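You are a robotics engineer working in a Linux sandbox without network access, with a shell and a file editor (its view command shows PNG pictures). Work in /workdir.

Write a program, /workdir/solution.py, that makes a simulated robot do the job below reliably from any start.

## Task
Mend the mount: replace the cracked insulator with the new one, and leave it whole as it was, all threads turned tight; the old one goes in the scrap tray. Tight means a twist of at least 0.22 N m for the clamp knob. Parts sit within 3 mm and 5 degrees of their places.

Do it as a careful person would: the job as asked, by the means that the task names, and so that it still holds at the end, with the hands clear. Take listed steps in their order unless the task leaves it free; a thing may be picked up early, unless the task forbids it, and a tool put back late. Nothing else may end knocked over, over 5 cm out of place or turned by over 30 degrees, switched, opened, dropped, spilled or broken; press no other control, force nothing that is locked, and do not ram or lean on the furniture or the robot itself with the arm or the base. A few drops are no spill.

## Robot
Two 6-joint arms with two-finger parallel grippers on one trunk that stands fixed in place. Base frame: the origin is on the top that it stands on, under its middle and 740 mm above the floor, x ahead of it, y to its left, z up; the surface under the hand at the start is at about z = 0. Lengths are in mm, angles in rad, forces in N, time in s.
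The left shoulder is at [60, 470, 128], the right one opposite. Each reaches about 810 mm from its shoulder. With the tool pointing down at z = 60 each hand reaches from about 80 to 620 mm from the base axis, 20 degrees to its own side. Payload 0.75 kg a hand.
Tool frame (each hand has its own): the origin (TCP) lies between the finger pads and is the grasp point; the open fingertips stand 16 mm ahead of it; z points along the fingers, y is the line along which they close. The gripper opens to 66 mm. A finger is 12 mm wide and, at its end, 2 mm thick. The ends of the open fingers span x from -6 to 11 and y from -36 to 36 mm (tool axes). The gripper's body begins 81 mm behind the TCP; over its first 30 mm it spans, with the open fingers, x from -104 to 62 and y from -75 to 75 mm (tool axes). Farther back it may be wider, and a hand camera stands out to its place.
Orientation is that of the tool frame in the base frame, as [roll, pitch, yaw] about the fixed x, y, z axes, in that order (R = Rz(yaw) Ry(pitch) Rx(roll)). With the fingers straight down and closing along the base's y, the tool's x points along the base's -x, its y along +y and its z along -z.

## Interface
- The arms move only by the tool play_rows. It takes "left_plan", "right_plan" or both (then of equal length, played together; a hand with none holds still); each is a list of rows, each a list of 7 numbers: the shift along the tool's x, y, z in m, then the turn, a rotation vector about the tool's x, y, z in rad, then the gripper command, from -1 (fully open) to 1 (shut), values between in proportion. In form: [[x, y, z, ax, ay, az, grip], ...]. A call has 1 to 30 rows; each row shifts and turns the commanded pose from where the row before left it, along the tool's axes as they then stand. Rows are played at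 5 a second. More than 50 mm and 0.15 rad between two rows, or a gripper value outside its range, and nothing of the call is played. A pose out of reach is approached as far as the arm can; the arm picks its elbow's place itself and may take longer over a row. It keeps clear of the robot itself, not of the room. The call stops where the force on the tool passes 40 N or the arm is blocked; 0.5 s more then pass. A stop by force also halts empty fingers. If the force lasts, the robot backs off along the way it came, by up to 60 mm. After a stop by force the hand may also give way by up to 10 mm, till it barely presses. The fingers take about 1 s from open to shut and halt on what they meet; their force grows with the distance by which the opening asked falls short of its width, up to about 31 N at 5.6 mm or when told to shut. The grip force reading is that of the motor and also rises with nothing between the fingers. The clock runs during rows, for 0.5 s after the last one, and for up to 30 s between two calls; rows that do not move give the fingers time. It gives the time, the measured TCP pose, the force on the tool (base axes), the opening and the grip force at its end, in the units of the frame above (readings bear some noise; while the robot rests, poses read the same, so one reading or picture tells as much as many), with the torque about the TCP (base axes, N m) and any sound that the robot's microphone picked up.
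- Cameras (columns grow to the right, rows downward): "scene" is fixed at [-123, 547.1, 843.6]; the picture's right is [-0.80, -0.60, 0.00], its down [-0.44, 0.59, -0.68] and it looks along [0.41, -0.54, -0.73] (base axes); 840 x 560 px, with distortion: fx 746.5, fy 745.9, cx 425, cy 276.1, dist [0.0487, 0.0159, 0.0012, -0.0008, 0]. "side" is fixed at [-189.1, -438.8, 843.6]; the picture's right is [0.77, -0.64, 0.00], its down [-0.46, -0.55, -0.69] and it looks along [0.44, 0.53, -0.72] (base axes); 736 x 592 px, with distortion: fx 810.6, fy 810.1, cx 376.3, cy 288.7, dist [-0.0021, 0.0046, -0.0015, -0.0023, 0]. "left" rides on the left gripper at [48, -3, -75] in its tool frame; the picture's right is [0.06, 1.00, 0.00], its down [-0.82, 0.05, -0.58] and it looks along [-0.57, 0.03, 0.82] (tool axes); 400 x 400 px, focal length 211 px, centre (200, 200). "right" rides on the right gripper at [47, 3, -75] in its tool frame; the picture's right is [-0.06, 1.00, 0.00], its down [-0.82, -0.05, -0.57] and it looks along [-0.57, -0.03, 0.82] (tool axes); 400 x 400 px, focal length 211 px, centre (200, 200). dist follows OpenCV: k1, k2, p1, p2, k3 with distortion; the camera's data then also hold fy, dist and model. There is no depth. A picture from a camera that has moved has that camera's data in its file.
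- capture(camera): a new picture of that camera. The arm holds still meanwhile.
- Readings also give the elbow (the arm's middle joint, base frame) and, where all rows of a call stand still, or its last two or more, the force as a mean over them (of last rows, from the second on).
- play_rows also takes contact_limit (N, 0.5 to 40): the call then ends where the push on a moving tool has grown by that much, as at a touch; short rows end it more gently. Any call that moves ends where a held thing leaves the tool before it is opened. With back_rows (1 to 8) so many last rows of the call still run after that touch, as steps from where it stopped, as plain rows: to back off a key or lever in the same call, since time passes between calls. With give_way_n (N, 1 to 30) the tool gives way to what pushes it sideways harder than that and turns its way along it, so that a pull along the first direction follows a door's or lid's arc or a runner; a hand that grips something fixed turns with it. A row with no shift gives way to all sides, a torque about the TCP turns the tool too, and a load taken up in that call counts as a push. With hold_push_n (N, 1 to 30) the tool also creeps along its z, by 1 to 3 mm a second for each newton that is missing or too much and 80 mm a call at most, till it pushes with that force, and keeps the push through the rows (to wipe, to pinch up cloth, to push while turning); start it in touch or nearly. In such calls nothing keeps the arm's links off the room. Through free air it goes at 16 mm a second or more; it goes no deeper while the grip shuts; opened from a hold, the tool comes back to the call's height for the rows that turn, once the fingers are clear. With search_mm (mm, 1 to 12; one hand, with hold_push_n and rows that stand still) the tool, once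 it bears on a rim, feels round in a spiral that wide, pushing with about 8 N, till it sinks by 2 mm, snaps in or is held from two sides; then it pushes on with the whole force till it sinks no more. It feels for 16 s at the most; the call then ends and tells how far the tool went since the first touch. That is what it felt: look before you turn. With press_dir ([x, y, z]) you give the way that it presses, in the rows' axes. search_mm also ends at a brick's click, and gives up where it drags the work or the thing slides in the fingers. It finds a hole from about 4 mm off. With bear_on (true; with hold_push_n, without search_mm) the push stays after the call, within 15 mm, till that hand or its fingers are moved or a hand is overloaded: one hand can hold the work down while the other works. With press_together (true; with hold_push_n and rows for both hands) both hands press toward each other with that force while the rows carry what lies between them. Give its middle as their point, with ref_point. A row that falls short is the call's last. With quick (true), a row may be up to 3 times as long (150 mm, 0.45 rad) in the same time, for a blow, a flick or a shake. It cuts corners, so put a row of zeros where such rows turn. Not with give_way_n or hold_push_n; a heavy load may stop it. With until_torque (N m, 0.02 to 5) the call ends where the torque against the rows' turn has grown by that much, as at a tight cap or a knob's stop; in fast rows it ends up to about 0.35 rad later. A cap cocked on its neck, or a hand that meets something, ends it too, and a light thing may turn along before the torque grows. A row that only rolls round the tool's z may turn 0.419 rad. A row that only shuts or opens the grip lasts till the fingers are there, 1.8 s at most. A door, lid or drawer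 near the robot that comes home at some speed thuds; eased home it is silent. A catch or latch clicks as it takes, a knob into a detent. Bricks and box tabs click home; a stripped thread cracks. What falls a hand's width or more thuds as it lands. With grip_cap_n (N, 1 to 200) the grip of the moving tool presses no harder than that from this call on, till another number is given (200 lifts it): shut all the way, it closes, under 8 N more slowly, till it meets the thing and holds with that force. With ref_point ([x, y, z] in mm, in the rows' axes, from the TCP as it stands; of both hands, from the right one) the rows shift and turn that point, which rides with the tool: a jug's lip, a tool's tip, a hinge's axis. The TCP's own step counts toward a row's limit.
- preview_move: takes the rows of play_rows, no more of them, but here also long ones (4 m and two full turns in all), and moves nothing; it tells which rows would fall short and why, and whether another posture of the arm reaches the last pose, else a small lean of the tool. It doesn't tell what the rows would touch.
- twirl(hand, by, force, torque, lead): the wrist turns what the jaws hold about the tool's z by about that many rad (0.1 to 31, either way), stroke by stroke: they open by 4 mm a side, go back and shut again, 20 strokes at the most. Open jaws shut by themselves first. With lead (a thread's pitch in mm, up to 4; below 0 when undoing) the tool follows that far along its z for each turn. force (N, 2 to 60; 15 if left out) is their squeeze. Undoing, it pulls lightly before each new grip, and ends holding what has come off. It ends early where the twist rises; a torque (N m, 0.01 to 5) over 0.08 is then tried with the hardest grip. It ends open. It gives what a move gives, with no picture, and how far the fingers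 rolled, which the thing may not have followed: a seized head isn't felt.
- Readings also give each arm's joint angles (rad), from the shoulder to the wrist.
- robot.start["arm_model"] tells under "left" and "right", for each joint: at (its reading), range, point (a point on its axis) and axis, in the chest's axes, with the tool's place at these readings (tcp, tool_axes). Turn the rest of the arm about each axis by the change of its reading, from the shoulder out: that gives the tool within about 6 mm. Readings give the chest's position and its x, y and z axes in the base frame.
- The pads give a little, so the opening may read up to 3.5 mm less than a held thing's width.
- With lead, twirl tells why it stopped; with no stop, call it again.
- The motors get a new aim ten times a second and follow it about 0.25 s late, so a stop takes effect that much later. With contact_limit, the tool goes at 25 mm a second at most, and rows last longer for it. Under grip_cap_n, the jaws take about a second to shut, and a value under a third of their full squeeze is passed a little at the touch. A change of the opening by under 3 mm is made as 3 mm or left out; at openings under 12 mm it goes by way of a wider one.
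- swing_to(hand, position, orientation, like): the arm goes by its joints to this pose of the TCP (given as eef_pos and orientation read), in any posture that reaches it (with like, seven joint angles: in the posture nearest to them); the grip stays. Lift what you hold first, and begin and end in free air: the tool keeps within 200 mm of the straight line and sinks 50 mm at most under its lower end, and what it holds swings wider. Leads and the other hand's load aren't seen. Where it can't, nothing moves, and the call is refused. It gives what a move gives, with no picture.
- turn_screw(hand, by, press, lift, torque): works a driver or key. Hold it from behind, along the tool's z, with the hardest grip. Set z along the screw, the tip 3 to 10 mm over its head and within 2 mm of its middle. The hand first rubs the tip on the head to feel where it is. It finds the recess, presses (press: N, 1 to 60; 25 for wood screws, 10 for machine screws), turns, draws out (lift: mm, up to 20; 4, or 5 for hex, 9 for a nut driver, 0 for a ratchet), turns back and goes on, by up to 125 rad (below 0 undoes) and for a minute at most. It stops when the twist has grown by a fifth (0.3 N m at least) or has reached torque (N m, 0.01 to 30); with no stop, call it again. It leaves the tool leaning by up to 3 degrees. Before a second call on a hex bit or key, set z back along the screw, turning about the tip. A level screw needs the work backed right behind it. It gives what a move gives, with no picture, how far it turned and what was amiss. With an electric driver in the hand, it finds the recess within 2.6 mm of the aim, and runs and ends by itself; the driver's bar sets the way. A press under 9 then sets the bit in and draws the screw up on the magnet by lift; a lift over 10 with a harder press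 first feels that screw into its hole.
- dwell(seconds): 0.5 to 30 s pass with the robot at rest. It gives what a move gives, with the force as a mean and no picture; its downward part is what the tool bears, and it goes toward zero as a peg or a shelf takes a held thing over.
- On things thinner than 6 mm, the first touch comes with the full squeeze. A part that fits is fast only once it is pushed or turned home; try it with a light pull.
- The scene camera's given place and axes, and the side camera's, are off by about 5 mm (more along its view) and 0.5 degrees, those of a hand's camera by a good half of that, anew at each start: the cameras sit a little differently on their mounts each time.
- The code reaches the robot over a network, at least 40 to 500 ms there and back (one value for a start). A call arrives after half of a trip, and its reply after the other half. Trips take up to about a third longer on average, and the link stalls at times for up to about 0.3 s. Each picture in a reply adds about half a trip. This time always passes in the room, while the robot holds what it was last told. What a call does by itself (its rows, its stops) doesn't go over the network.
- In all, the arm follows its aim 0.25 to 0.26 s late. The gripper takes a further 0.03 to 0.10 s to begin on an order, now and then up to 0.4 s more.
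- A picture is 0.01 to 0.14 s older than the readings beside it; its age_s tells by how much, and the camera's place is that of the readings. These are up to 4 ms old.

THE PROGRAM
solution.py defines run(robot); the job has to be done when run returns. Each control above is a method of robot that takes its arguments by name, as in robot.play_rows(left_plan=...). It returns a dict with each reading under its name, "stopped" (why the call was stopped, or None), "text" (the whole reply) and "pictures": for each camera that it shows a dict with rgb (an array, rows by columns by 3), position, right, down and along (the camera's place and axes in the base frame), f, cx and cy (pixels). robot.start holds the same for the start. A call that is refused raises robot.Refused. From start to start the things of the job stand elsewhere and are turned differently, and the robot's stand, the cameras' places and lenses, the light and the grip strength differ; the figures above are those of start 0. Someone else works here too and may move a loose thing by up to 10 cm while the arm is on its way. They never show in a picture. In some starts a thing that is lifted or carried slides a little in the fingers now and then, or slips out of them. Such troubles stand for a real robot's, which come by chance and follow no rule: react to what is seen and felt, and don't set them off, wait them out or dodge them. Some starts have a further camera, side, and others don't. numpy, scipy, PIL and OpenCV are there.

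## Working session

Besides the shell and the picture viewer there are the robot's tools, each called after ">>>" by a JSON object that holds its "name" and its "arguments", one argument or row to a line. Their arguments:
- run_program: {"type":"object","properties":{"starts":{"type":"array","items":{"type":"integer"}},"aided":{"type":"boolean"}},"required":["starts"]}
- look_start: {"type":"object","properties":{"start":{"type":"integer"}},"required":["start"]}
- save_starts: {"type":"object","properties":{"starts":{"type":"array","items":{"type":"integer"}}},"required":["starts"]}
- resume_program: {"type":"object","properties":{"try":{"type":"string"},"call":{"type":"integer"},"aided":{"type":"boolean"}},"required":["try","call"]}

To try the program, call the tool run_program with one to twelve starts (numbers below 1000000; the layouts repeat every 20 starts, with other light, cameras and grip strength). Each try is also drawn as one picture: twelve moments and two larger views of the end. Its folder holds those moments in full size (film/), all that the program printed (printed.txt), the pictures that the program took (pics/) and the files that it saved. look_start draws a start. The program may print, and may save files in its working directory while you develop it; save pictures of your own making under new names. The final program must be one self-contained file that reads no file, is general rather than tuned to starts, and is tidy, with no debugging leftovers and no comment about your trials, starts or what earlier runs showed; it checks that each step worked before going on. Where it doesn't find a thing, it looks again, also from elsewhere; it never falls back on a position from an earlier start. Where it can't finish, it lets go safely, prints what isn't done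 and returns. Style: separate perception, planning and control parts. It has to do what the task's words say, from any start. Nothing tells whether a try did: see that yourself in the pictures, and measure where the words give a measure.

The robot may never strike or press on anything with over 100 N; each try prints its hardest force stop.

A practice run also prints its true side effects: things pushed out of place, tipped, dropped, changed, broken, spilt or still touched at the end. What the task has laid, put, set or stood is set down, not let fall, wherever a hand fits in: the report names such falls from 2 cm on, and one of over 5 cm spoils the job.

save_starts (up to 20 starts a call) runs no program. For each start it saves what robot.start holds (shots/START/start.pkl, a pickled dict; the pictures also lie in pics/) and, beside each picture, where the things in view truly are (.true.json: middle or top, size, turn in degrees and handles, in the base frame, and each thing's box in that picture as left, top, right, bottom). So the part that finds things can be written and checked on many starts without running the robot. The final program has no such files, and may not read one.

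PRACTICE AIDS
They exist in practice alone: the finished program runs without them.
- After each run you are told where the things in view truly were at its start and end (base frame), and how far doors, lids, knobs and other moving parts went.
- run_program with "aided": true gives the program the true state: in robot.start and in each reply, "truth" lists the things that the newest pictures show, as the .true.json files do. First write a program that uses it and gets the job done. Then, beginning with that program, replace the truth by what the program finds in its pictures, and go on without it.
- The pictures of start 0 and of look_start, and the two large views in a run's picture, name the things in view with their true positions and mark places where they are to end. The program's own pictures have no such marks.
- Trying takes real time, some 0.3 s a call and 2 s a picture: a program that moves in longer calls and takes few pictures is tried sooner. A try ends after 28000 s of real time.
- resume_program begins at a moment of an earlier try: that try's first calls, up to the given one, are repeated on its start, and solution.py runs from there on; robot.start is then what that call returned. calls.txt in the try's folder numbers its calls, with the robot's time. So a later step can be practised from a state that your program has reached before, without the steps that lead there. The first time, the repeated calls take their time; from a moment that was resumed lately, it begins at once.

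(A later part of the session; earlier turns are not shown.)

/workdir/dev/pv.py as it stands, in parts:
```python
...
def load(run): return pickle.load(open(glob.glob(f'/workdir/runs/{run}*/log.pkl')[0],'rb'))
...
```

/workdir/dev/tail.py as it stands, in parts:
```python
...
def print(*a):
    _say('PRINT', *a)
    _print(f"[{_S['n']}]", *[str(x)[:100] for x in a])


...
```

```bash
cd /workdir && cat src/6_job.py
```

```text
# =============================================================================
# The job
# =============================================================================

THREAD_PITCH = 1.5
SEATING_TWIST = 0.15   # N m; a rise by this much tells that a knob has met the holder
TIGHT_TWIST = 0.40     # N m as read: the 0.22 that are asked, the wrist's own friction and a margin
THREAD_PULL = 13.5     # N as read: more than the arm's friction, less than makes the fingers slide
TOUCH = 22.0           # N; a push that grows by this much ends a careful move
STROKE_OPENING = 52.0  # of the fingers while they roll back round a knob
ATTEMPTS = 5
SWEEP = [np.array([x, y, 0.0]) for x in (140, 340) for y in (250, 0, -250)]


class Workshop:
    """The two arms at the bench, and the skills that the job is made of."""

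    def __init__(self, robot):
        self.arms = [Arm(robot, "left"), Arm(robot, "right")]
        self.observer = Observer(robot)
        self.look = self.observer.look
        self.busy = None
        self.ground = self.map_ground()

    def persist(self, step):
        """Do a step. After a setback, get clear and do what is left of it."""
        setback = None
        for _ in range(2 * ATTEMPTS):
            try:
                if setback:
                    self.get_clear()
                return step()
            except Setback as error:
                setback = error
                print(f"Setback: {setback}.")
        raise Failure(setback)

    def give_up(self):
        """Set down what is held and take the hands away."""
        self.get_clear()
        for arm in self.arms:
            if arm.load:
                self.park(arm)
        self.withdraw()

    # ---- getting about

    def get_clear(self):
        arm = self.busy
        if arm is None:
            return
        arm.relax()
        if arm.load is None and arm.opening == 0 and arm.width > 6:
            arm.set_opening(min(OPEN, arm.width + 14))
        arm.reach(at_height(arm.pose, max(arm.pose[2, 3], 140)), 5, 8, step=10)
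        if arm.load is None:
            arm.set_opening(OPEN)

    def map_ground(self):
        return Terrain.ground(self.observer.relief, [arm.chain.shoulder for arm in self.arms])

    def terrain(self, *without):
        return Terrain(self.ground, self.observer.without(*without))

    def nearest_arms(self, place):
        return sorted(self.arms, key=lambda arm: np.linalg.norm(arm.chain.shoulder - place) - 30 * (arm is self.busy))

    def arms_for(self, place, name):
        """The arms that can work at a place, the nearer one first."""
        able = [arm for arm in self.nearest_arms(place) if can_work_at(arm.chain, place)]
        if not able:
            raise Failure(f"the {name} is out of reach")
        return able

    def travel(self, arm, goal, level=2.0, height=3.0):
        """Take the hand up, across and down to a pose, with the other arm out of the way."""
        if self.busy not in (arm, None):
            self.withdraw()
        self.busy = arm
        points = hand_points(arm.width)
        if arm.load:
            points = np.vstack([points, carry(arm.grasp, arm.load.shape.skin)])
        route = plan_route(self.terrain(arm.load), arm.chain, arm.pose, goal, points)
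        if route is None:
            raise Setback(f"the {arm.side} hand has no free way")
        if arm.pose[2, 3] < route[0][2, 3] - 3:
            arm.reach(route[0], 4, 5, step=12)
        for stop in route[1:]:
            arm.swing(stop)
        arm.reach(goal, level, height)

    def withdraw(self):
        if self.busy:
            self.travel(self.busy, self.busy.home, 15, 15)
            self.busy = None

    # ---- finding things

    def views_of(self, place, height, count):
        """Pictures of a place from one side after the other."""
        lookouts = [(arm, pose) for arm in self.nearest_arms(place)
                    for pose in plan_lookouts(self.terrain(), arm.chain, place, height)]
        for arm, pose in lookouts[:count]:
            self.travel(arm, pose, 10, 10)
            yield self.look(arm)

    def find_mount(self, parts):
        for arm in self.arms:
            self.look(arm)
            arm.swing(arm.home)
        if self.observer.spot_mount(self.observer.fixed_views(), parts):
            return
        for arm in self.arms:
            side = np.sign(arm.chain.shoulder[1])
            for y, yaw in ((260, -0.8), (120, 0)):
                self.travel(arm, hand_down(130, y * side, arm.home[2, 3], yaw * side), 10, 10)
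                if self.observer.spot_mount([self.look(arm)], parts):
                    return
        raise Failure("the mount was not found")

    def survey(self):
        """Let each arm take its bearings from the mount, and map what stands tall on the bench."""
        views, middle = [], self.observer.plate.middle()
        for arm in self.arms[::-1]:
            for lookout in plan_lookouts(self.terrain(), arm.chain, middle):
                if lookout[0, 3] < middle[0] + 40 and not (arm.hand_eye.knows_mount and arm.hand_eye.knows_fingers):
                    self.travel(arm, lookout, 10, 10)
                    views.append(self.look(arm))
            if not arm.hand_eye.knows_mount:
                raise Failure(f"the {arm.side} hand's camera does not find the mount")
            for y in (90, 160):
                self.travel(arm, hand_down(170, y * np.sign(arm.chain.shoulder[1]), LOOKOUT_HEIGHT, 0), 10, 10)
                views.append(self.look(arm))
            self.observer.add_relief(*views[-2:])
            self.ground = self.map_ground()
        return views

    def find_cracked(self, views, insulators):
        views = list(views)
        more = self.views_of(self.observer.plate.middle(), 170, 8)
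        while (cracked := self.observer.tell_cracked(views, insulators)) is None:
            views.append(next(more, None))
            if views[-1] is None:
                raise Failure("neither insulator can be told to be the cracked one")
        return cracked

    def sights(self, thing):
        """Pictures that may show a lost thing, each with where to search: round its last place, then everywhere."""
        if thing in self.observer.things:
            place = thing.middle()
            for view in self.views_of(place, 200, 3):
                yield view, place[:2], 180
        self.withdraw()
        for view in self.observer.fixed_views():
            yield view, BENCH_MIDDLE, BENCH_RADIUS
        for place in SWEEP:
            for view in self.views_of(place, LOOKOUT_HEIGHT, 2):
                yield view, place[:2], 200

    def find(self, thing):
        """Search till the thing is seen, on the studs or from two sides wherever it lies."""
        observer, decoys = self.observer, []
        for view, centre, radius in self.sights(thing):
            if thing.seat is not None and observer.on_studs(view, thing):
                return
            if observer.spot([view], thing, centre, radius, tumbled=True, shunned=decoys):
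                views = list(self.views_of(thing.middle(), max(160, thing.top() + 90), 2))
                if views and observer.examine(views, thing):
                    return
                decoys.append(thing.middle()[:2])
                thing.lost = True
        raise Failure(f"the {thing.name} was not found within reach")

    def check_place(self, arm, thing, level):
        view = self.look(arm)
        if not (thing.mounted or self.observer.confirm(view, thing, level)):
            thing.lost = True
            raise Setback(f"the {thing.name} is not where it was")

    # ---- picking and putting

    def facing(self, arm, place):
        """The hand's yaw at which its camera has the most of the mount before it."""
        way = self.observer.plate.middle()[:2] - place[:2]
        return np.arctan2(way[1], way[0]) if np.linalg.norm(way) > 20 else arm.chain.bearing(place)

    def bearer(self, thing):
        return next((arm for arm in self.arms if arm.load is thing), None)

    def shut_on(self, arm, thing, width):
        arm.set_opening(0)
        if not arm.holds(width):
            thing.lost = True
            raise Setback(f"the fingers missed the {thing.name}")

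    def pick(self, arm, thing):
        """Take a thing from where it lies, or off the studs, and lift it clear."""
        terrain = self.terrain(thing)
        grip = plan_grip(terrain, arm.chain, thing, self.facing(arm, thing.middle()))
        if grip is None:
            self.shove(arm, thing)
            raise Setback(f"the {thing.name} had to be pushed free")

        def hand():
            return thing.pose @ inverse(grip.grasp)

        top = max(thing.top(), STUD_TOP * thing.mounted)
        self.travel(arm, at_height(hand(), top + 45))
        self.check_place(arm, thing, 6.0)
        if terrain.room(carry(hand(), hand_points(grip.opening))) < 0:
            raise Setback(f"the {thing.name} leaves the fingers less room than it seemed")
        roomy, arm.opening = grip.opening == OPEN, grip.opening
        arm.reach(at_height(hand(), top + 26), 2 if roomy else 0.8, 4)
        arm.reach(raised(hand(), 3), 2.5, 3, step=5, contact_limit=TOUCH)
        self.check_place(arm, thing, 2.0)
        arm.reach(hand(), 1.0 if roomy else 2.0, 1.2)
        self.shut_on(arm, thing, width_held(thing.shape, grip.grasp))
        arm.load, arm.grasp = thing, inverse(arm.pose) @ thing.pose
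        arm.grasp[1, 3] -= carry(arm.grasp, thing.shape.middle)[1]
        if thing.mounted and not thing.shape.is_round:
            thing.last_grasp = grip.grasp
        self.lift(arm)

    def shove(self, arm, thing):
        """Push a thing that the fingers cannot get round to a freer place."""
        poses = None if thing.mounted else plan_shove(self.terrain(thing), arm.chain, thing)
        if poses is None:
            raise Failure(f"the {thing.name} lies where the fingers cannot get at it")
        start, end = poses
        self.travel(arm, at_height(start, thing.top() + 45))
        self.check_place(arm, thing, 6.0)
        arm.set_opening(0)
        arm.reach(start, 2.5, 2, step=5, contact_limit=TOUCH)
        arm.aim(end, step=5, free=False, contact_limit=TOUCH)
        thing.pose, thing.lost = shift(*(arm.pose - start)[:3, 3]) @ thing.pose, True

    def lift(self, arm):
        thing = arm.load
        rise = max(25, 15 + self.terrain(thing).overlap(thing.skin(), 16))
        arm.reach(raised(arm.pose, min(rise, STUD_TOP + 20)), 4, 5, step=7)
        thing.mounted = False
        self.look(arm)

    def let_go(self, arm):
        thing = arm.load
        arm.relax()
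        arm.load = None
        arm.set_opening(min(OPEN, width_held(thing.shape, arm.grasp) + 14))
        arm.opening = OPEN
        arm.reach(at_height(arm.pose, thing.top() + 45), 4, 6, step=10)

    def set_down(self, arm, pose):
        """Lower the load onto its place from right above it, and let go."""
        thing, hand = arm.load, pose @ inverse(arm.grasp)
        floor = thing.at(pose).bottom()
        fingers_first = max(0, floor - carry(hand, hand_points(arm.width))[:, 2].min())
        arm.reach(raised(hand, 14), 2, 2, step=10)
        arm.aim(raised(hand, fingers_first - 2.5), step=2.5, free=False, contact_limit=TOUCH)
        arm.check_load()
        is_down = thing.bottom() < floor + fingers_first + 5
        self.let_go(arm)
        if not (is_down and self.observer.confirm(self.look(arm), thing, 4.0)):
            thing.lost = True
            raise Setback(f"the {thing.name} does not rest as it was put")

    def park(self, arm, for_both=False):
        """Set the load down on a free spot of the bench, if asked on one that both arms reach."""
        thing, refused = arm.load, []
        chains = [arm.chain] + [other.chain for other in self.arms if for_both and other is not arm]

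        def shunned(places):
            shared = np.min([other.chain.slack(places) for other in self.arms], axis=0) > -30
            near_refused = sum(np.linalg.norm(places - place, axis=1) < 90 for place in refused)
            return 150 * shared * (not for_both) + 1000 * near_refused

        for _ in range(ATTEMPTS):
            pose = plan_spot(self.terrain(thing), chains, thing, arm.grasp, shunned)
            if pose is None:
                break
            self.travel(arm, raised(pose, 70) @ inverse(arm.grasp))
            if self.observer.looks_bare(self.look(arm), thing, pose):
                return self.set_down(arm, pose)
            refused.append(pose[:3, 3] * (1, 1, 0))
        raise Failure(f"there is no free spot for the {thing.name}")

    def stand_up(self, thing):
        """See to it that a loose thing stands upright on the bench, a quarter turn at a time."""
        for _ in range(ATTEMPTS):
            if lean_of(thing.pose) < 0.045 and thing.bottom() < 3:
                return
            arm = self.arms_for(thing.middle(), thing.name)[0]
            self.pick(arm, thing)
            self.park(arm)
        raise Failure(f"the {thing.name} does not come upright")

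    def fetch(self, thing, place):
        """Pick a thing with an arm that can take it to a place; if there is none, pass it over on the bench."""
        bringers, arm = self.arms_for(place, f"place for the {thing.name}"), self.bearer(thing)
        if arm and lean_of(FINGERS_DOWN @ arm.grasp) > 0.3:
            self.park(arm)
            arm = None
        if arm is None:
            if not thing.mounted:
                self.stand_up(thing)
            takers = self.arms_for(thing.middle(), thing.name)
            arm = [*(able for able in bringers if able in takers), *takers][0]
            self.pick(arm, thing)
        if arm not in bringers:
            self.park(arm, for_both=True)
            arm = bringers[0]
            self.pick(arm, thing)
        return arm

    def hand_for(self, arm, pose, yaw):
        """The hand's pose that has the load at this pose, or turned so that it looks the same, nearest to a yaw."""
        angle = wrapped(yaw - hand_yaw(pose @ inverse(arm.grasp)))
        if not arm.load.shape.is_round:
            angle = np.pi * np.round(angle / np.pi)
        return pose @ turn(0, 0, angle) @ inverse(arm.grasp)

    def yaw_at(self, arm, pose, facing):
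        """The hand's best yaw for putting its load at a pose."""
        hand = plan_turn(self.terrain(arm.load), arm.chain, arm.load.shape, pose, arm.grasp, facing)
        if hand is None:
            self.start_over(arm, "is held so that it does not get to its place")
        return hand_yaw(hand)

    def start_over(self, arm, trouble):
        """Put the load down, to take it anew."""
        thing = arm.load
        self.lift(arm)
        self.park(arm)
        raise Setback(f"the {thing.name} {trouble}")

    # ---- on the studs

    def line_up(self, arm, yaw, gap):
        """Hold the load over its seat, with its foot this far above the studs."""
        above = at_height(arm.load.seat, STUD_TOP + gap)
        for _ in range(4):
            arm.reach(self.hand_for(arm, above, yaw), 0.6, 1.5, step=8)
            if self.look(arm).shows_load and arm.is_at(self.hand_for(arm, above, yaw), 0.8, 2):
                break

    def bring(self, arm, yaw):
        """Take the load to just above its seat."""
        self.travel(arm, self.hand_for(arm, at_height(arm.load.seat, STUD_TOP + 30), yaw))
        self.look(arm)
        if lean_of(FINGERS_DOWN @ arm.grasp) > 0.3:
            self.start_over(arm, "has turned in the fingers")

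    def put_on(self, thing):
        """Thread a part onto the studs and lower it to its seat."""
        if thing.lost:
            self.find(thing)
        if thing.mounted:
            return
        seat = thing.seat
        arm = self.fetch(thing, seat[:3, 3])
        yaw = self.yaw_at(arm, seat, self.facing(arm, seat[:3, 3]))
        self.bring(arm, yaw)
        for _ in range(ATTEMPTS):
            self.line_up(arm, yaw, 5)
            arm.aim(self.hand_for(arm, at_height(seat, STUD_TOP - 6), yaw), step=3, free=False)
            arm.check_load()
            self.look(arm)
            if thing.pose[2, 3] < STUD_TOP - 3 and lean_of(thing.pose) < 0.05:
                break
        else:
            self.start_over(arm, "does not go onto the studs")
        arm.aim(self.hand_for(arm, raised(seat, -2), yaw), step=5, free=False)
        arm.check_load()
        if thing.pose[2, 3] > seat[2, 3] + 4:
            raise Setback(f"the {thing.name} does not go down to its seat")
        self.let_go(arm)
        if not self.observer.on_studs(self.look(arm), thing):
            thing.lost = True
            raise Setback(f"the {thing.name} is not seen at its seat")

    def follows_pull(self, arm):
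        """Pull lightly at the knob in the fingers. It stays if its thread holds."""
        start = arm.pose
        for pull in (4, 7, 10, 13):
            arm.aim(raised(start, pull), step=8, free=False)
            if arm.force[2] < -THREAD_PULL:
                arm.relax()
                return False
            if arm.pose[2, 3] > start[2, 3] + 6:
                break
        return True

    def stroke_range(self, arm, knob):
        yaws = plan_stroke(self.terrain(knob), arm.chain, knob.seat[:3, 3] + (0, 0, KNOB.grip_z + 5))
        if yaws is None or yaws[1] - yaws[0] < 1:
            raise Failure(f"there is no room to turn the {knob.name}")
        return yaws

    def grip_knob(self, arm, knob, yaw):
        """Shut the fingers on a knob that is on its stud."""
        if arm is not self.busy or apart(arm.pose, knob.seat) > 8 or arm.pose[2, 3] > STUD_TOP + 40:
            self.travel(arm, hand_down(*knob.seat[:2, 3], STUD_TOP + 55, yaw))
            self.look(arm)
        arm.reach(hand_down(*knob.seat[:2, 3], knob.pose[2, 3] + KNOB.grip_z, yaw), 1.0, 2, step=10)
        self.shut_on(arm, knob, KNOB.size[0])

    def unscrew(self, arm, knob):
        """Turn a knob till it comes off its stud, and lift it."""
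        first, last = self.stroke_range(arm, knob)
        for _ in range(int(60 / (last - first))):
            self.grip_knob(arm, knob, first)
            arm.roll(last - first, lead=THREAD_PITCH)
            height = min(STUD_TOP, knob.pose[2, 3] + THREAD_PITCH * (last - first) / (2 * np.pi))
            knob.pose = at_height(knob.seat, height)
            arm.grasp = inverse(arm.pose) @ upright(*arm.pose[:2, 3], height)
            if height > STUD_TOP - 2.5 and self.follows_pull(arm):
                arm.load, knob.pose = knob, arm.pose @ arm.grasp
                return self.lift(arm)
            arm.set_opening(STROKE_OPENING)
            arm.roll(first - last)
        raise Failure(f"the {knob.name} does not come off")

    def start_thread(self, knob):
        """Set a knob on its stud and turn it till its thread holds. Gives the arm that did it."""
        seat = knob.seat
        arm = self.fetch(knob, seat[:3, 3])
        last, first = self.stroke_range(arm, knob)
        self.bring(arm, first)
        for _ in range(ATTEMPTS):
            self.line_up(arm, first, 3)
            arm.aim(self.hand_for(arm, at_height(seat, STUD_TOP - 2.5), first), step=3, free=False)
            arm.check_load()
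            if self.look(arm).shows_load and apart(knob.pose, seat) < 1.3:
                arm.roll(last - first, 0.25, THREAD_PITCH)
                arm.check_load()
                if not self.follows_pull(arm):
                    arm.load, knob.pose, knob.mounted = None, at_height(seat, STUD_TOP - 2), True
                    arm.set_opening(STROKE_OPENING)
                    arm.roll(first - last)
                    return arm
                arm.reach(raised(arm.pose, 5), 3, 3)
                arm.roll(first - last)
        self.start_over(arm, "does not take its thread")

    def turn_down(self, arm, angle):
        """One clockwise stroke with the knob in the fingers. Gives how far it went, and whether the knob is tight."""
        start = arm.joints[5]
        if arm.roll(-angle, 0.15, THREAD_PITCH, until_torque=SEATING_TWIST):
            for _ in range(int(angle / 0.06)):
                if abs(arm.joints[5] - start) >= angle or arm.torque[2] >= TIGHT_TWIST:
                    break
                arm.roll(-0.06, rest=2)
        return abs(arm.joints[5] - start), arm.torque[2] >= TIGHT_TWIST

    def screw_on(self, knob):
        """Put a knob on its stud and turn it tight."""
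        if knob.lost:
            self.find(knob)
        if knob.mounted:
            self.unscrew(self.arms_for(knob.middle(), knob.name)[0], knob)
        arm = self.start_thread(knob)
        last, first = self.stroke_range(arm, knob)
        for _ in range(int(50 / (first - last))):
            self.grip_knob(arm, knob, first)
            turned, tight = self.turn_down(arm, first - last)
            knob.pose = at_height(knob.seat, max(KNOB_SEAT, knob.pose[2, 3] - THREAD_PITCH * turned / (2 * np.pi)))
            if tight:
                break
            arm.set_opening(STROKE_OPENING)
            arm.roll(turned)
        else:
            raise Setback(f"the {knob.name} does not get tight")
        twist = arm.torque[2]
        arm.set_opening(OPEN)
        arm.reach(raised(arm.pose, 45), 4, 6, step=10)
        self.observer.on_studs(self.look(arm), knob)
        if knob.pose[2, 3] > KNOB_SEAT + 3.5:
            raise Setback(f"the {knob.name} jams above the holder")
        print(f"The {knob.name} is tight: the wrist read {twist:.2f} N m.")

    def take_off(self, thing):
        """Take a part off the mount and stand it on the bench."""
        if thing.lost:
            self.find(thing)
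        if thing.mounted and not self.bearer(thing):
            arm = self.arms_for(thing.middle(), thing.name)[0]
            (self.unscrew if thing.shape is KNOB else self.pick)(arm, thing)
        if self.bearer(thing):
            self.park(self.bearer(thing))
        self.stand_up(thing)

    def scrap(self, thing, tray):
        """Put a part into the tray, unless it is there."""
        for sought in (thing, tray):
            if sought.lost:
                self.find(sought)
        inside = (abs(carry(inverse(tray.pose), thing.middle())) < (*TRAY.size[:2] / 2 - 15, 35)).all()
        if inside and not self.bearer(thing):
            return
        arm = self.fetch(thing, tray.middle())
        yaw = self.yaw_at(arm, upright(*tray.pose[:2, 3], TRAY_FLOOR), arm.chain.bearing(tray.middle()))
        self.travel(arm, self.hand_for(arm, upright(*tray.pose[:2, 3], 90), yaw))
        self.check_place(arm, tray, 6.0)
        self.set_down(arm, self.hand_for(arm, upright(*tray.pose[:2, 3], TRAY_FLOOR), yaw) @ arm.grasp)


class Repair:
    """The parts of the mount, and the steps that mend it."""

    def __init__(self, robot):
        self.shop = Workshop(robot)
        self.knobs = [Thing(f"{side} knob", KNOB) for side in ("right", "left")]
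        self.insulators = [Thing("insulator", SOUND_INSULATOR) for _ in STUD_PLACES]
        self.bar, self.holder = Thing("feed bar", BAR), Thing("holder", HOLDER)
        self.spare, self.tray = Thing("new insulator", SOUND_INSULATOR), Thing("scrap tray", TRAY)
        self.cracked = None

    def take_stock(self):
        shop, observer = self.shop, self.shop.observer
        seats = {self.bar: shift(0, 0, BAR_SEAT), self.holder: shift(0, 0, HOLDER_SEAT)}
        for knob, insulator, y in zip(self.knobs, self.insulators, STUD_PLACES):
            seats.update({knob: shift(0, y, KNOB_SEAT), insulator: shift(0, y, PLATE_TOP)})
        if observer.plate is None:
            shop.find_mount(seats)
        views = shop.survey()
        for thing in (self.spare, self.tray):
            if not observer.spot(views, thing):
                shop.find(thing)
        self.cracked = shop.find_cracked(views, self.insulators)
        self.cracked.name, self.cracked.shape = "cracked insulator", CRACKED_INSULATOR
        self.spare.seat = self.cracked.seat

    def check_scrap(self):
        views = self.shop.views_of(self.cracked.middle(), 160, 2)
        self.cracked.lost = not any(self.shop.observer.confirm(view, self.cracked) for view in views)
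        self.shop.scrap(self.cracked, self.tray)

    def steps(self):
        shop = self.shop
        return [
            ("find the parts", self.take_stock),
            *((f"take off the {part.name}", partial(shop.take_off, part))
              for part in (*self.knobs, self.holder, self.bar)),
            ("scrap the cracked insulator", lambda: shop.scrap(self.cracked, self.tray)),
            *((f"put on the {part.name}", partial(shop.put_on, part)) for part in (self.spare, self.bar, self.holder)),
            *((f"screw the {knob.name} tight", partial(shop.screw_on, knob)) for knob in self.knobs),
            ("see that the cracked insulator is still in the tray", self.check_scrap),
            ("take the hands clear", shop.withdraw),
        ]


def run(robot):
    repair = Repair(robot)
    steps = repair.steps()
    try:
        while steps:
            repair.shop.persist(steps[0][1])
            steps.pop(0)
        print("The mount is mended, and the cracked insulator is in the scrap tray.")
    except (Failure, robot.Refused) as error:
        print(f"Stopped: {error}. Not done: {'; '.join(text for text, _ in steps)}.")
        try:
            repair.shop.persist(repair.shop.give_up)
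        except (Failure, robot.Refused) as later:
            print(f"The hands could not be taken clear: {later}.")
```

```bash
cd /workdir && cat dev/tail.py dev/pv.py dev/tr.sh dev/build.py; ls runs | tail -30; ls runs/019_start8
```

```text
# ---- development logging (not part of the final program)
import pickle as _pk, time as _tm, traceback as _tb
_f = lambda v, p=1: ' '.join(f'{x:.{p}f}' for x in v)
_LOG, _S = [], dict(n=0, depth=0, truth=None, shop=None, t=0)


_TR, _print = open('trace.txt', 'w'), print


def _say(*a):
    _print(f"[{_S['n']:3d}]" + '  ' * _S['depth'], *a, file=_TR, flush=True)


def print(*a):
    _say('PRINT', *a)
    _print(f"[{_S['n']}]", *[str(x)[:100] for x in a])


class _Proxy:
    def __init__(s, robot):
        s._r, s.start, s.Refused = robot, robot.start, robot.Refused

    def __getattr__(s, name):
        def call(**kw):
            r = getattr(s._r, name)(**kw)
            _S['n'] += 1
            if 'time' in r: _S['t'] = r['time']
            _LOG.append(dict(kind=name, n=_S['n'], kw=kw, r=r))
            if r.get('truth'):
                _S['truth'] = r['truth']
            if name != 'capture' and (r.get('stopped') or 'sound' in r or 'short' in r['text']):
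                _say('!!', r.get('stopped'), '|', r.get('sound'), '|', [l for l in r['text'].split('\n') if not l.startswith(('left', 'right', 'chest', 'time', 'stopped'))])
            return r
        return call


def _name(x):
    if isinstance(x, Thing): return x.name
    if isinstance(x, Arm): return x.side
    if isinstance(x, np.ndarray) and x.shape == (4, 4): return '(' + _f(x[:3, 3]) + f' yaw {np.degrees(hand_yaw(x)):.0f} lean {np.degrees(lean_of(x)):.1f})'
    if isinstance(x, np.ndarray) and x.ndim == 1: return '[' + _f(x) + ']'
    if isinstance(x, (float, np.floating)): return f'{x:.2f}'
    if isinstance(x, (list, dict)): return f'<{len(x)}>'
    if isinstance(x, View): return 'view'
    return str(x)


def _wrap(cls, name, after=None, before=True):
    old = getattr(cls, name)

    def new(self, *a, **k):
        if before:
            _say(name, *[_name(x) for x in a], *[f'{q}={_name(x)}' for q, x in k.items()])
        _S['depth'] += before
        n0 = _S['n']
        try:
            r = old(self, *a, **k)
        except (Setback, Failure) as e:
            if not getattr(e, 'told', 0):
                e.told = 1; _say('RAISED', type(e).__name__, e)
            raise
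        finally:
            _S['depth'] -= before
        if after:
            _S['calls'] = _S['n'] - n0
            after(self, r, *a, **k)
        return r
    setattr(cls, name, new)


def _true(name, pose):
    key = {'left knob': 'clamp knob', 'right knob': 'clamp knob', 'new insulator': 'insulator', 'feed bar': 'copper feed bar', 'holder': 'electrode holder'}.get(name, name)
    c = [t for t in _S['truth'] or [] if t['name'] == key and 'centre' in t]
    if not c or 'off' not in _S: return ''
    t = min(c, key=lambda t: np.linalg.norm(np.array(t['centre'][:2]) - pose[:2, 3]))
    return f" TRUE {_f(carry(_S['off'], t['centre'])[:2])} foot {t['foot_top_z'][0]} tilt {t['tilt']} yaw {t['yaw']}"


def _err(arm, goal):
    p = arm.pose
    return f"e {_f(p[:3, 3] - goal[:3, 3])} | {_f(np.degrees(rotation_vector(p[:3, :3] @ goal[:3, :3].T)))} F {_f(arm.reply[arm.side + '_wrist_force'], 0)} w {arm.width}"


_fits = []
_fit0 = fit_pose


def fit_pose(view, thing, *a, **k):
    r = _fit0(view, thing, *a, **k)
    _fits.append((thing.name, r))
    del _fits[:-12]
    return r


def _fitstr(name):
    c = [r for n, r in _fits if n == name]
    if name == 'mount': c.sort(key=lambda r: r.count * r.support)
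    return f'{name.split()[-1]} {c[-1].support:.2f}/{c[-1].count} d {_f(c[-1].twist[:3])} | {_f(np.degrees(c[-1].twist[3:]))}' if c else ''


def _looked(obs, view, arm):
    _LOG[-1].update(view_pose=view.pose.copy(), X=arm.hand_eye.camera_on_hand(), width=arm.width, side=arm.side,
                    things=[(t.name, t.pose.copy()) for t in obs.things], load=arm.load and arm.load.name)
    if obs.plate and 'off' not in _S:
        c = [t for t in _S['truth0'] or [] if t['name'] == 'copper feed bar']
        if c: _S['off'] = obs.plate.pose @ shift(-c[0]['centre'][0], -c[0]['centre'][1], 0)
    s = f"look {arm.side} {_name(arm.pose)} {'' if view.shows_mount else 'NO'} {_fitstr('mount')}"
    if arm.load:
        s += f"\n{' ' * (8 + 2 * _S['depth'])}{'' if view.shows_load else 'NO'} {_fitstr(arm.load.name)} grasp {_f(arm.grasp[:3, 3])} at {_name(arm.load.pose)}" + _true(arm.load.name, arm.load.pose)
    _say(s)
    _fits.clear()


_wrap(Observer, 'look', _looked, False)
_wrap(Observer, 'confirm', lambda o, r, view, t, *a: _say('confirm', r, _fitstr(t.name), _name(t.pose), _true(t.name, t.pose)), False)
_wrap(Observer, 'spot', lambda o, r, views, t, *a, **k: _say('spot', t.name, r, _name(t.pose), _true(t.name, t.pose)), False)
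_wrap(Observer, 'examine', lambda o, r, views, t: _say('EXAMINE', t.name, r, _name(t.pose), 'middle', _name(t.middle()), _true(t.name, t.pose)), False)
_wrap(Observer, 'tell_cracked', lambda o, r, views, ins: _say('cracked', r and _name(r.pose), [count_colour(views, old, o.without(old)).tolist() for old in ins]), False)
_wrap(Observer, 'on_studs', lambda o, r, view, t: _say('on_studs', r, _fitstr(t.name), _name(t.pose), _true(t.name, t.pose)), False)
_wrap(Observer, 'spot_mount', lambda o, r, *a: _say('mount', r and _name(o.plate.pose)), False)
_wrap(Observer, 'looks_bare', lambda o, r, *a: r or _say('NOT BARE'), False)
_wrap(Observer, 'add_relief', lambda o, r, *a: (_say('relief', len(o.relief)), _LOG[-1].update(relief=o.relief)), False)
_wrap(HandEye, 'learn_fingers', lambda e, r, *a: _say('fingers', e.knows_fingers, _f(e.errors[18:21]), _f(np.degrees(e.errors[21:]), 2)), False)
_wrap(Arm, 'reach', lambda arm, r, goal, *a, **k: _S['calls'] and (len(a) == 0 or a[0] < 1 or _S['calls'] > 3) and _say('reach', _name(goal), f"n={_S['calls']}", _err(arm, goal)), False)
_wrap(Arm, 'aim', lambda arm, r, goal, *a, **k: k.get('free', True) or _say('press', _name(goal), _err(arm, goal)), False)
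_wrap(Arm, 'roll', lambda arm, r, angle, *a, **k: arm.opening or _say(f'roll {angle:.2f}', _name(arm.pose), 'F', _f(arm.reply[arm.side + '_wrist_force'], 0), 'T', arm.reply[arm.side + '_torque'], 'w', arm.width), False)
_l0 = Lag.learn


def _learn(self, joints, lag, change):
    pred = (self._terms(joints, np.sign(change)) * self.state).sum(1)
    _l0(self, joints, lag, change)
    _LOG[-1]['lag'] = dict(joints=joints, lag=lag, change=change, pred=pred, state=self.state.copy())


Lag.learn = _learn
for _n, _v in list(vars(Workshop).items()):
    if callable(_v) and _n not in ('__init__', 'terrain', 'arms_for', 'facing', 'hand_for', 'stroke_range', 'shut_on', 'follows_pull', 'let_go', 'lift', 'persist', 'bearer', 'turn_down', 'line_up', 'fetch', 'map_ground', 'nearest_arms', 'views_of', 'sights', 'check_place', 'yaw_at', 'bring', 'grip_knob', 'stand_up'):
        _wrap(Workshop, _n)
_wrap(Workshop, '__init__', lambda o, r, *a: _S.update(shop=o), False)
_pr0, _pg0 = plan_route, plan_grip


def plan_route(*a):
    r = _pr0(*a)
    if r and len(r) > 2: _say('DETOUR', *[_name(x) for x in r])
    return r


def plan_grip(terrain, chain, thing, facing, **k):
    r = _pg0(terrain, chain, thing, facing, **k)
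    if not k and (r is None or r.opening < OPEN or not stands(thing)): _say('GRIP', r and (r.opening, _name(thing.pose @ inverse(r.grasp))))
    return r


_run = run


def run(robot):
    _S['truth0'] = robot.start.get('truth')
    t0 = _tm.process_time()
    try:
        _run(_Proxy(robot))
    except Exception:
        _say(_tb.format_exc()); print(_tb.format_exc().strip().split('\n')[-1])
    finally:
        print('calls', _S['n'], 'cpu', round(_tm.process_time() - t0))
        _pk.dump(dict(log=_LOG, start=robot.start), open('log.pkl', 'wb'))
# usage: pv.py run n1 n2 ... [z=..]: pictures of these calls with the believed edges
from dv import *
import sys
SH={'mount':PLATE,'clamp knob':KNOB,'insulator':SOUND_INSULATOR,'new insulator':SOUND_INSULATOR,'cracked insulator':CRACKED_INSULATOR,'feed bar':BAR,'holder':HOLDER,'scrap tray':TRAY}
def load(run): return pickle.load(open(glob.glob(f'/workdir/runs/{run}*/log.pkl')[0],'rb'))
def entry(d,n):
    e=[e for e in d['log'] if e['n']==n][0]
    v=View(list(e['r']['pictures'].values())[0])
    if 'view_pose' in e: v.pose=e['view_pose']; v.hide_fingers(e['X'],e['width'])
    return e,v,[Thing(a,SH[a],p) for a,p in e.get('things',[])]
if __name__=='__main__':
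    ims=[];d=None;z=1.5;raw=False
    for a in sys.argv[1:]:
        if '_' in a: d=load(a)
        elif a.startswith('z='): z=float(a[2:])
        elif a=='raw': raw=not raw
        else:
            e,v,T=entry(d,int(a)); ims.append(overlay(v,[] if raw else T,z))
    h=max(i.shape[0] for i in ims); w=max(i.shape[1] for i in ims); c=min(len(ims),max(1,1300//w))
    out=np.zeros((h*((len(ims)+c-1)//c),w*c,3),np.uint8)
    for k,i in enumerate(ims): out[k//c*h:k//c*h+i.shape[0],k%c*w:k%c*w+i.shape[1]]=i
    cv2.imwrite('/workdir/v/m.png',out[...,::-1])
#!/bin/bash
# usage: tr.sh run [from] [to]
grep -v -E '\] *(travel|withdraw)' /workdir/runs/$1*/trace.txt | sed 's/   */ /g' | awk -v a=${2:-0} -v b=${3:-99999} '{ if (match($0,/^\[ *[0-9]+\]/)) { n=substr($0,2,RLENGTH-2)+0 } if (n>=a && n<=b) print }' | cut -c1-230
import glob,sys
src=''.join(open(f).read() for f in sorted(glob.glob('/workdir/src/[0-9]_*.py'))).rstrip()+'\n'
open('/workdir/dev/sol.py','w').write(src)
if len(sys.argv)>1:
    open('/workdir/solution.py','w').write(src+('' if sys.argv[1]=='final' else '\n\n'+open('/workdir/dev/'+sys.argv[1]+'.py').read()))
016_start2
016_start3
016_start4
016_start5
017_start0
017_start1
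017_start3
017_start4
017_start5
017_start7
017_start8
017_start9
018_start10
018_start11
018_start12
018_start13
018_start14
018_start15
018_start16
018_start17
018_start18
018_start19
018_start8
018_start9
019_start10
019_start16
019_start18
019_start19
019_start2
019_start8
calls.txt
film
film.png
log.pkl
pics
printed.txt
solution.py
trace.txt
```

```bash
cd /workdir && cat runs/019_start8/printed.txt | tail -20; dev/tr.sh 019_start8 215 275 | cut -c1-220
```

```text
[229] Setback: the new insulator slipped out of the fingers.
[448] The right knob is tight: the wrist read 0.40 N m.
[518] The left knob is tight: the wrist read 0.45 N m.
[522] The mount is mended, and the cracked insulator is in the scrap tray.
[522] calls 522 cpu 57
[217] look left (109.3 213.3 91.3 yaw -60 lean 179.8) mount 0.96/203 d 1.7 -3.2 -0.6 | -0.2 0.0 -0.2
[217] confirm True insulator 0.99/111 d -2.3 2.3 1.3 | 0.2 0.1 0.0 (109.6 213.9 1.3 yaw -0 lean 0.2) TRUE 111.4 211.9 foot 0.0 tilt 0 yaw 108.0
[221] look left (109.7 213.4 45.9 yaw -60 lean 179.5) mount 0.99/186 d -0.0 -0.3 0.3 | 0.0 0.1 -0.1
[221] confirm True insulator 0.87/151 d -0.5 0.4 1.6 | -0.2 -0.1 -0.0 (109.1 214.2 1.6 yaw 0 lean 0.2) TRUE 111.4 211.9 foot 0.0 tilt 0 yaw 108.0
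[227] look left (107.9 215.6 70.1 yaw -60 lean 179.5) mount 0.99/158 d 0.5 -0.6 -0.1 | -0.1 -0.0 -0.1
 insulator 0.92/132 d 0.5 -0.2 0.6 | -0.5 -0.1 -0.0 grasp -0.6 0.2 42.4 at (108.7 215.0 27.6 yaw 0 lean 0.7) TRUE 111.4 211.9 foot 25.0 tilt 0 yaw 108.0
[229] !! stopped in row 6 (left hand): the held thing left the tool; the commanded pose is now the measured one | None | []
[229] RAISED Setback the new insulator slipped out of the fingers
[229] PRINT Setback: the new insulator slipped out of the fingers.
[229] get_clear
[232] put_on new insulator
[232] find new insulator
[234] look left (126.9 260.7 200.4 yaw -72 lean 179.3) mount 0.97/174 d 0.2 -0.4 -0.2 | 0.1 -0.0 -0.1
[234] on_studs False insulator 0.20/6 d -0.1 0.1 -0.2 | -0.1 -0.0 0.0 (172.8 128.8 85.2 yaw -19 lean 0.3) TRUE 163.3 193.7 foot -4.0 tilt 90 yaw 137.0
[234] spot new insulator True (218.8 -12.6 21.3 yaw 0 lean 0.0) TRUE 221.4 -20.5 foot 15.0 tilt 0 yaw -90.0
[236] look left (188.5 91.9 154.2 yaw -72 lean 179.0) mount 1.00/254 d -1.0 0.4 -0.1 | -0.1 -0.1 0.1
[238] look left (155.1 -48.2 159.2 yaw 28 lean 179.6) mount 0.99/202 d 0.2 1.5 -1.1 | -0.0 -0.2 0.3
[238] EXAMINE new insulator True (221.2 -20.3 15.2 yaw 0 lean 0.0) middle [221.2 -20.3 37.7] TRUE 221.4 -20.5 foot 15.0 tilt 0 yaw -90.0
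[238] pick right new insulator
[243] look right (223.0 -21.5 104.4 yaw 90 lean 179.4) mount 1.00/330 d -1.1 -0.5 0.5 | 0.2 0.2 0.0
[243] confirm True insulator 1.00/26 d -0.0 -0.0 -0.1 | 0.1 -0.0 0.0 (221.2 -20.4 15.1 yaw 0 lean 0.1) TRUE 221.4 -20.5 foot 15.0 tilt 0 yaw -90.0
[246] look right (221.7 -19.9 61.2 yaw 90 lean 179.7) mount 0.97/346 d 0.1 0.5 0.1 | 0.0 -0.1 0.0
[246] confirm True insulator 0.97/71 d -0.2 0.5 -0.2 | 0.2 -0.2 -0.0 (221.0 -19.9 14.9 yaw 0 lean 0.3) TRUE 221.4 -20.5 foot 15.0 tilt 0 yaw -90.0
[251] look right (221.1 -21.7 149.5 yaw 90 lean 179.2) mount 0.99/187 d -0.0 0.4 0.5 | 0.0 0.1 -0.0
 insulator 0.95/128 d 0.1 0.3 1.7 | -0.0 -0.5 -0.0 grasp 0.2 -0.1 42.0 at (221.5 -21.4 107.6 yaw 0 lean 1.1) TRUE 221.4 -21.5 foot 107.0 tilt 0 yaw -90.0
[251] park right
[254] look right (313.7 -92.8 113.4 yaw 60 lean 179.4) mount 1.00/60 d -1.1 0.6 -0.0 | 0.1 0.1 0.0
 insulator 0.91/126 d -0.0 0.1 -0.5 | -0.5 0.5 0.0 grasp 0.1 -0.1 42.5 at (313.4 -92.7 71.0 yaw -30 lean 0.8) TRUE 313.1 -91.9 foot 70.0 tilt 1 yaw -120.0
[254] set_down right (314.0 -92.0 0.0 yaw -30 lean 0.0)
[258] press (313.8 -92.3 40.0 yaw 60 lean 179.4) e -1.3 -1.0 2.9 | -0.1 -0.1 -0.1 F 1 2 12 w 39.8
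[262] look right (312.9 -94.9 93.2 yaw 60 lean 178.9) mount 1.00/40 d -0.3 0.7 0.2 | 0.1 0.1 0.0
[262] confirm True insulator 0.95/96 d 1.0 -1.1 0.2 | -0.1 -0.1 -0.0 (313.0 -94.5 0.2 yaw -30 lean 0.1) TRUE 312.1 -93.9 foot 0.0 tilt 0 yaw -120.0
[262] pick right new insulator
[264] look right (314.4 -94.7 91.6 yaw 120 lean 179.9) mount 0.98/189 d -0.6 0.4 -0.5 | -0.0 -0.2 0.0
[264] confirm True insulator 0.98/100 d 0.5 0.2 0.2 | -0.0 -0.2 -0.0 (313.5 -94.5 0.2 yaw -30 lean 0.2) TRUE 312.1 -93.9 foot 0.0 tilt 0 yaw -120.0
[267] look right (315.9 -96.3 46.4 yaw 120 lean 179.9) mount 0.96/153 d -0.5 0.4 -0.6 | -0.1 -0.2 -0.1
[267] confirm True insulator 0.91/145 d 0.7 -0.5 1.3 | -0.1 0.3 0.0 (313.8 -95.3 1.3 yaw -30 lean 0.3) TRUE 312.1 -93.9 foot 0.0 tilt 0 yaw -120.0
[271] reach (314.0 -95.3 44.3 yaw 120 lean 179.7) n=4 e -0.3 0.8 0.5 | 0.2 -0.0 -0.2 F 2 1 4 w 65.8
[274] look right (313.6 -95.8 71.6 yaw 120 lean 179.5) mount 0.94/138 d -0.1 0.0 0.3 | 0.0 -0.0 -0.1
 insulator 0.92/127 d -0.1 -0.1 0.0 | -0.6 -0.0 0.0 grasp 0.3 0.0 43.7 at (313.3 -96.1 27.9 yaw -30 lean 0.7) TRUE 312.1 -94.9 foot 27.0 tilt 1 yaw -120.0
[274] park right for_both=True
```

```bash
cd /workdir && sed -i "s/SH={'mount':PLATE,/SH={'mount':PLATE,'left knob':KNOB,'right knob':KNOB,/" dev/pv.py && python - <<'E'
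import pickle,numpy as np
d=pickle.load(open('runs/019_start8/log.pkl','rb'))
last=None
for e in d['log']:
    t=e['r'].get('truth')
    if t and e['n']>=227 and e['kind']=='capture':
        s=[(x['centre'],x['tilt']) for x in t if x['name']=='insulator']
        if e['n']<300: print(e['n'],s)
for e in d['log']:
    if 227<=e['n']<=240 and 'time' in e['r']: print(e['n'],e['r']['time'])
m=d['start']['arm_model']['left']
print(m['range'],m['at'],m['point'],m['tcp'])
E
```

```text
227 [([119.0, 227.0, 48.0], 0), ([230.0, -5.0, 38.0], 0)]
234 [([171.0, 209.0, 20.0], 90), ([230.0, -5.0, 38.0], 0)]
236 [([171.0, 209.0, 20.0], 90), ([230.0, -5.0, 38.0], 0)]
238 [([171.0, 209.0, 20.0], 90), ([230.0, -5.0, 38.0], 0)]
243 [([171.0, 209.0, 20.0], 90), ([230.0, -5.0, 38.0], 0)]
246 [([171.0, 209.0, 20.0], 90), ([230.0, -5.0, 38.0], 0)]
251 [([171.0, 209.0, 20.0], 90), ([230.0, -6.0, 130.0], 0)]
254 [([171.0, 209.0, 20.0], 90), ([322.0, -76.0, 93.0], 1)]
262 [([171.0, 209.0, 20.0], 90), ([321.0, -78.0, 23.0], 0)]
264 [([171.0, 209.0, 20.0], 90), ([321.0, -78.0, 23.0], 0)]
267 [([171.0, 209.0, 20.0], 90), ([321.0, -78.0, 23.0], 0)]
274 [([171.0, 209.0, 20.0], 90), ([321.0, -79.0, 49.0], 1)]
276 [([171.0, 209.0, 20.0], 90), ([335.0, 20.0, 89.0], 1)]
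283 [([171.0, 209.0, 20.0], 90), ([335.0, 20.0, 23.0], 0)]
287 [([171.0, 209.0, 20.0], 90), ([335.0, 20.0, 23.0], 0)]
291 [([171.0, 209.0, 20.0], 90), ([335.0, 20.0, 23.0], 0)]
297 [([171.0, 209.0, 20.0], 90), ([334.0, 21.0, 46.0], 0)]
228 444.7
229 446.9
230 447.8
231 449.0
232 450.4
233 452.6
235 458.4
237 462.1
239 476.8
240 478.2
[[-3.05433, 3.05433], [-1.81514, 1.22173], [0.0, 0.0], [0.03491, 3.10669], [-3.05433, 3.05433], [-1.8326, 2.19911], [-3.05433, 3.05433]] [0.17977, -0.04503, 0.00017, 1.52821, -0.00157, 1.66888, 0.1775] [[60.0, 470.0, -48.0], [60.0, 470.0, 0.0], [60.0, 470.0, 0.0], [105.2, 461.8, 302.4], [301.3, 426.2, 319.9], [399.3, 408.4, 328.7], [398.2, 408.7, 223.9]] [397.4, 409.0, 128.9]
```

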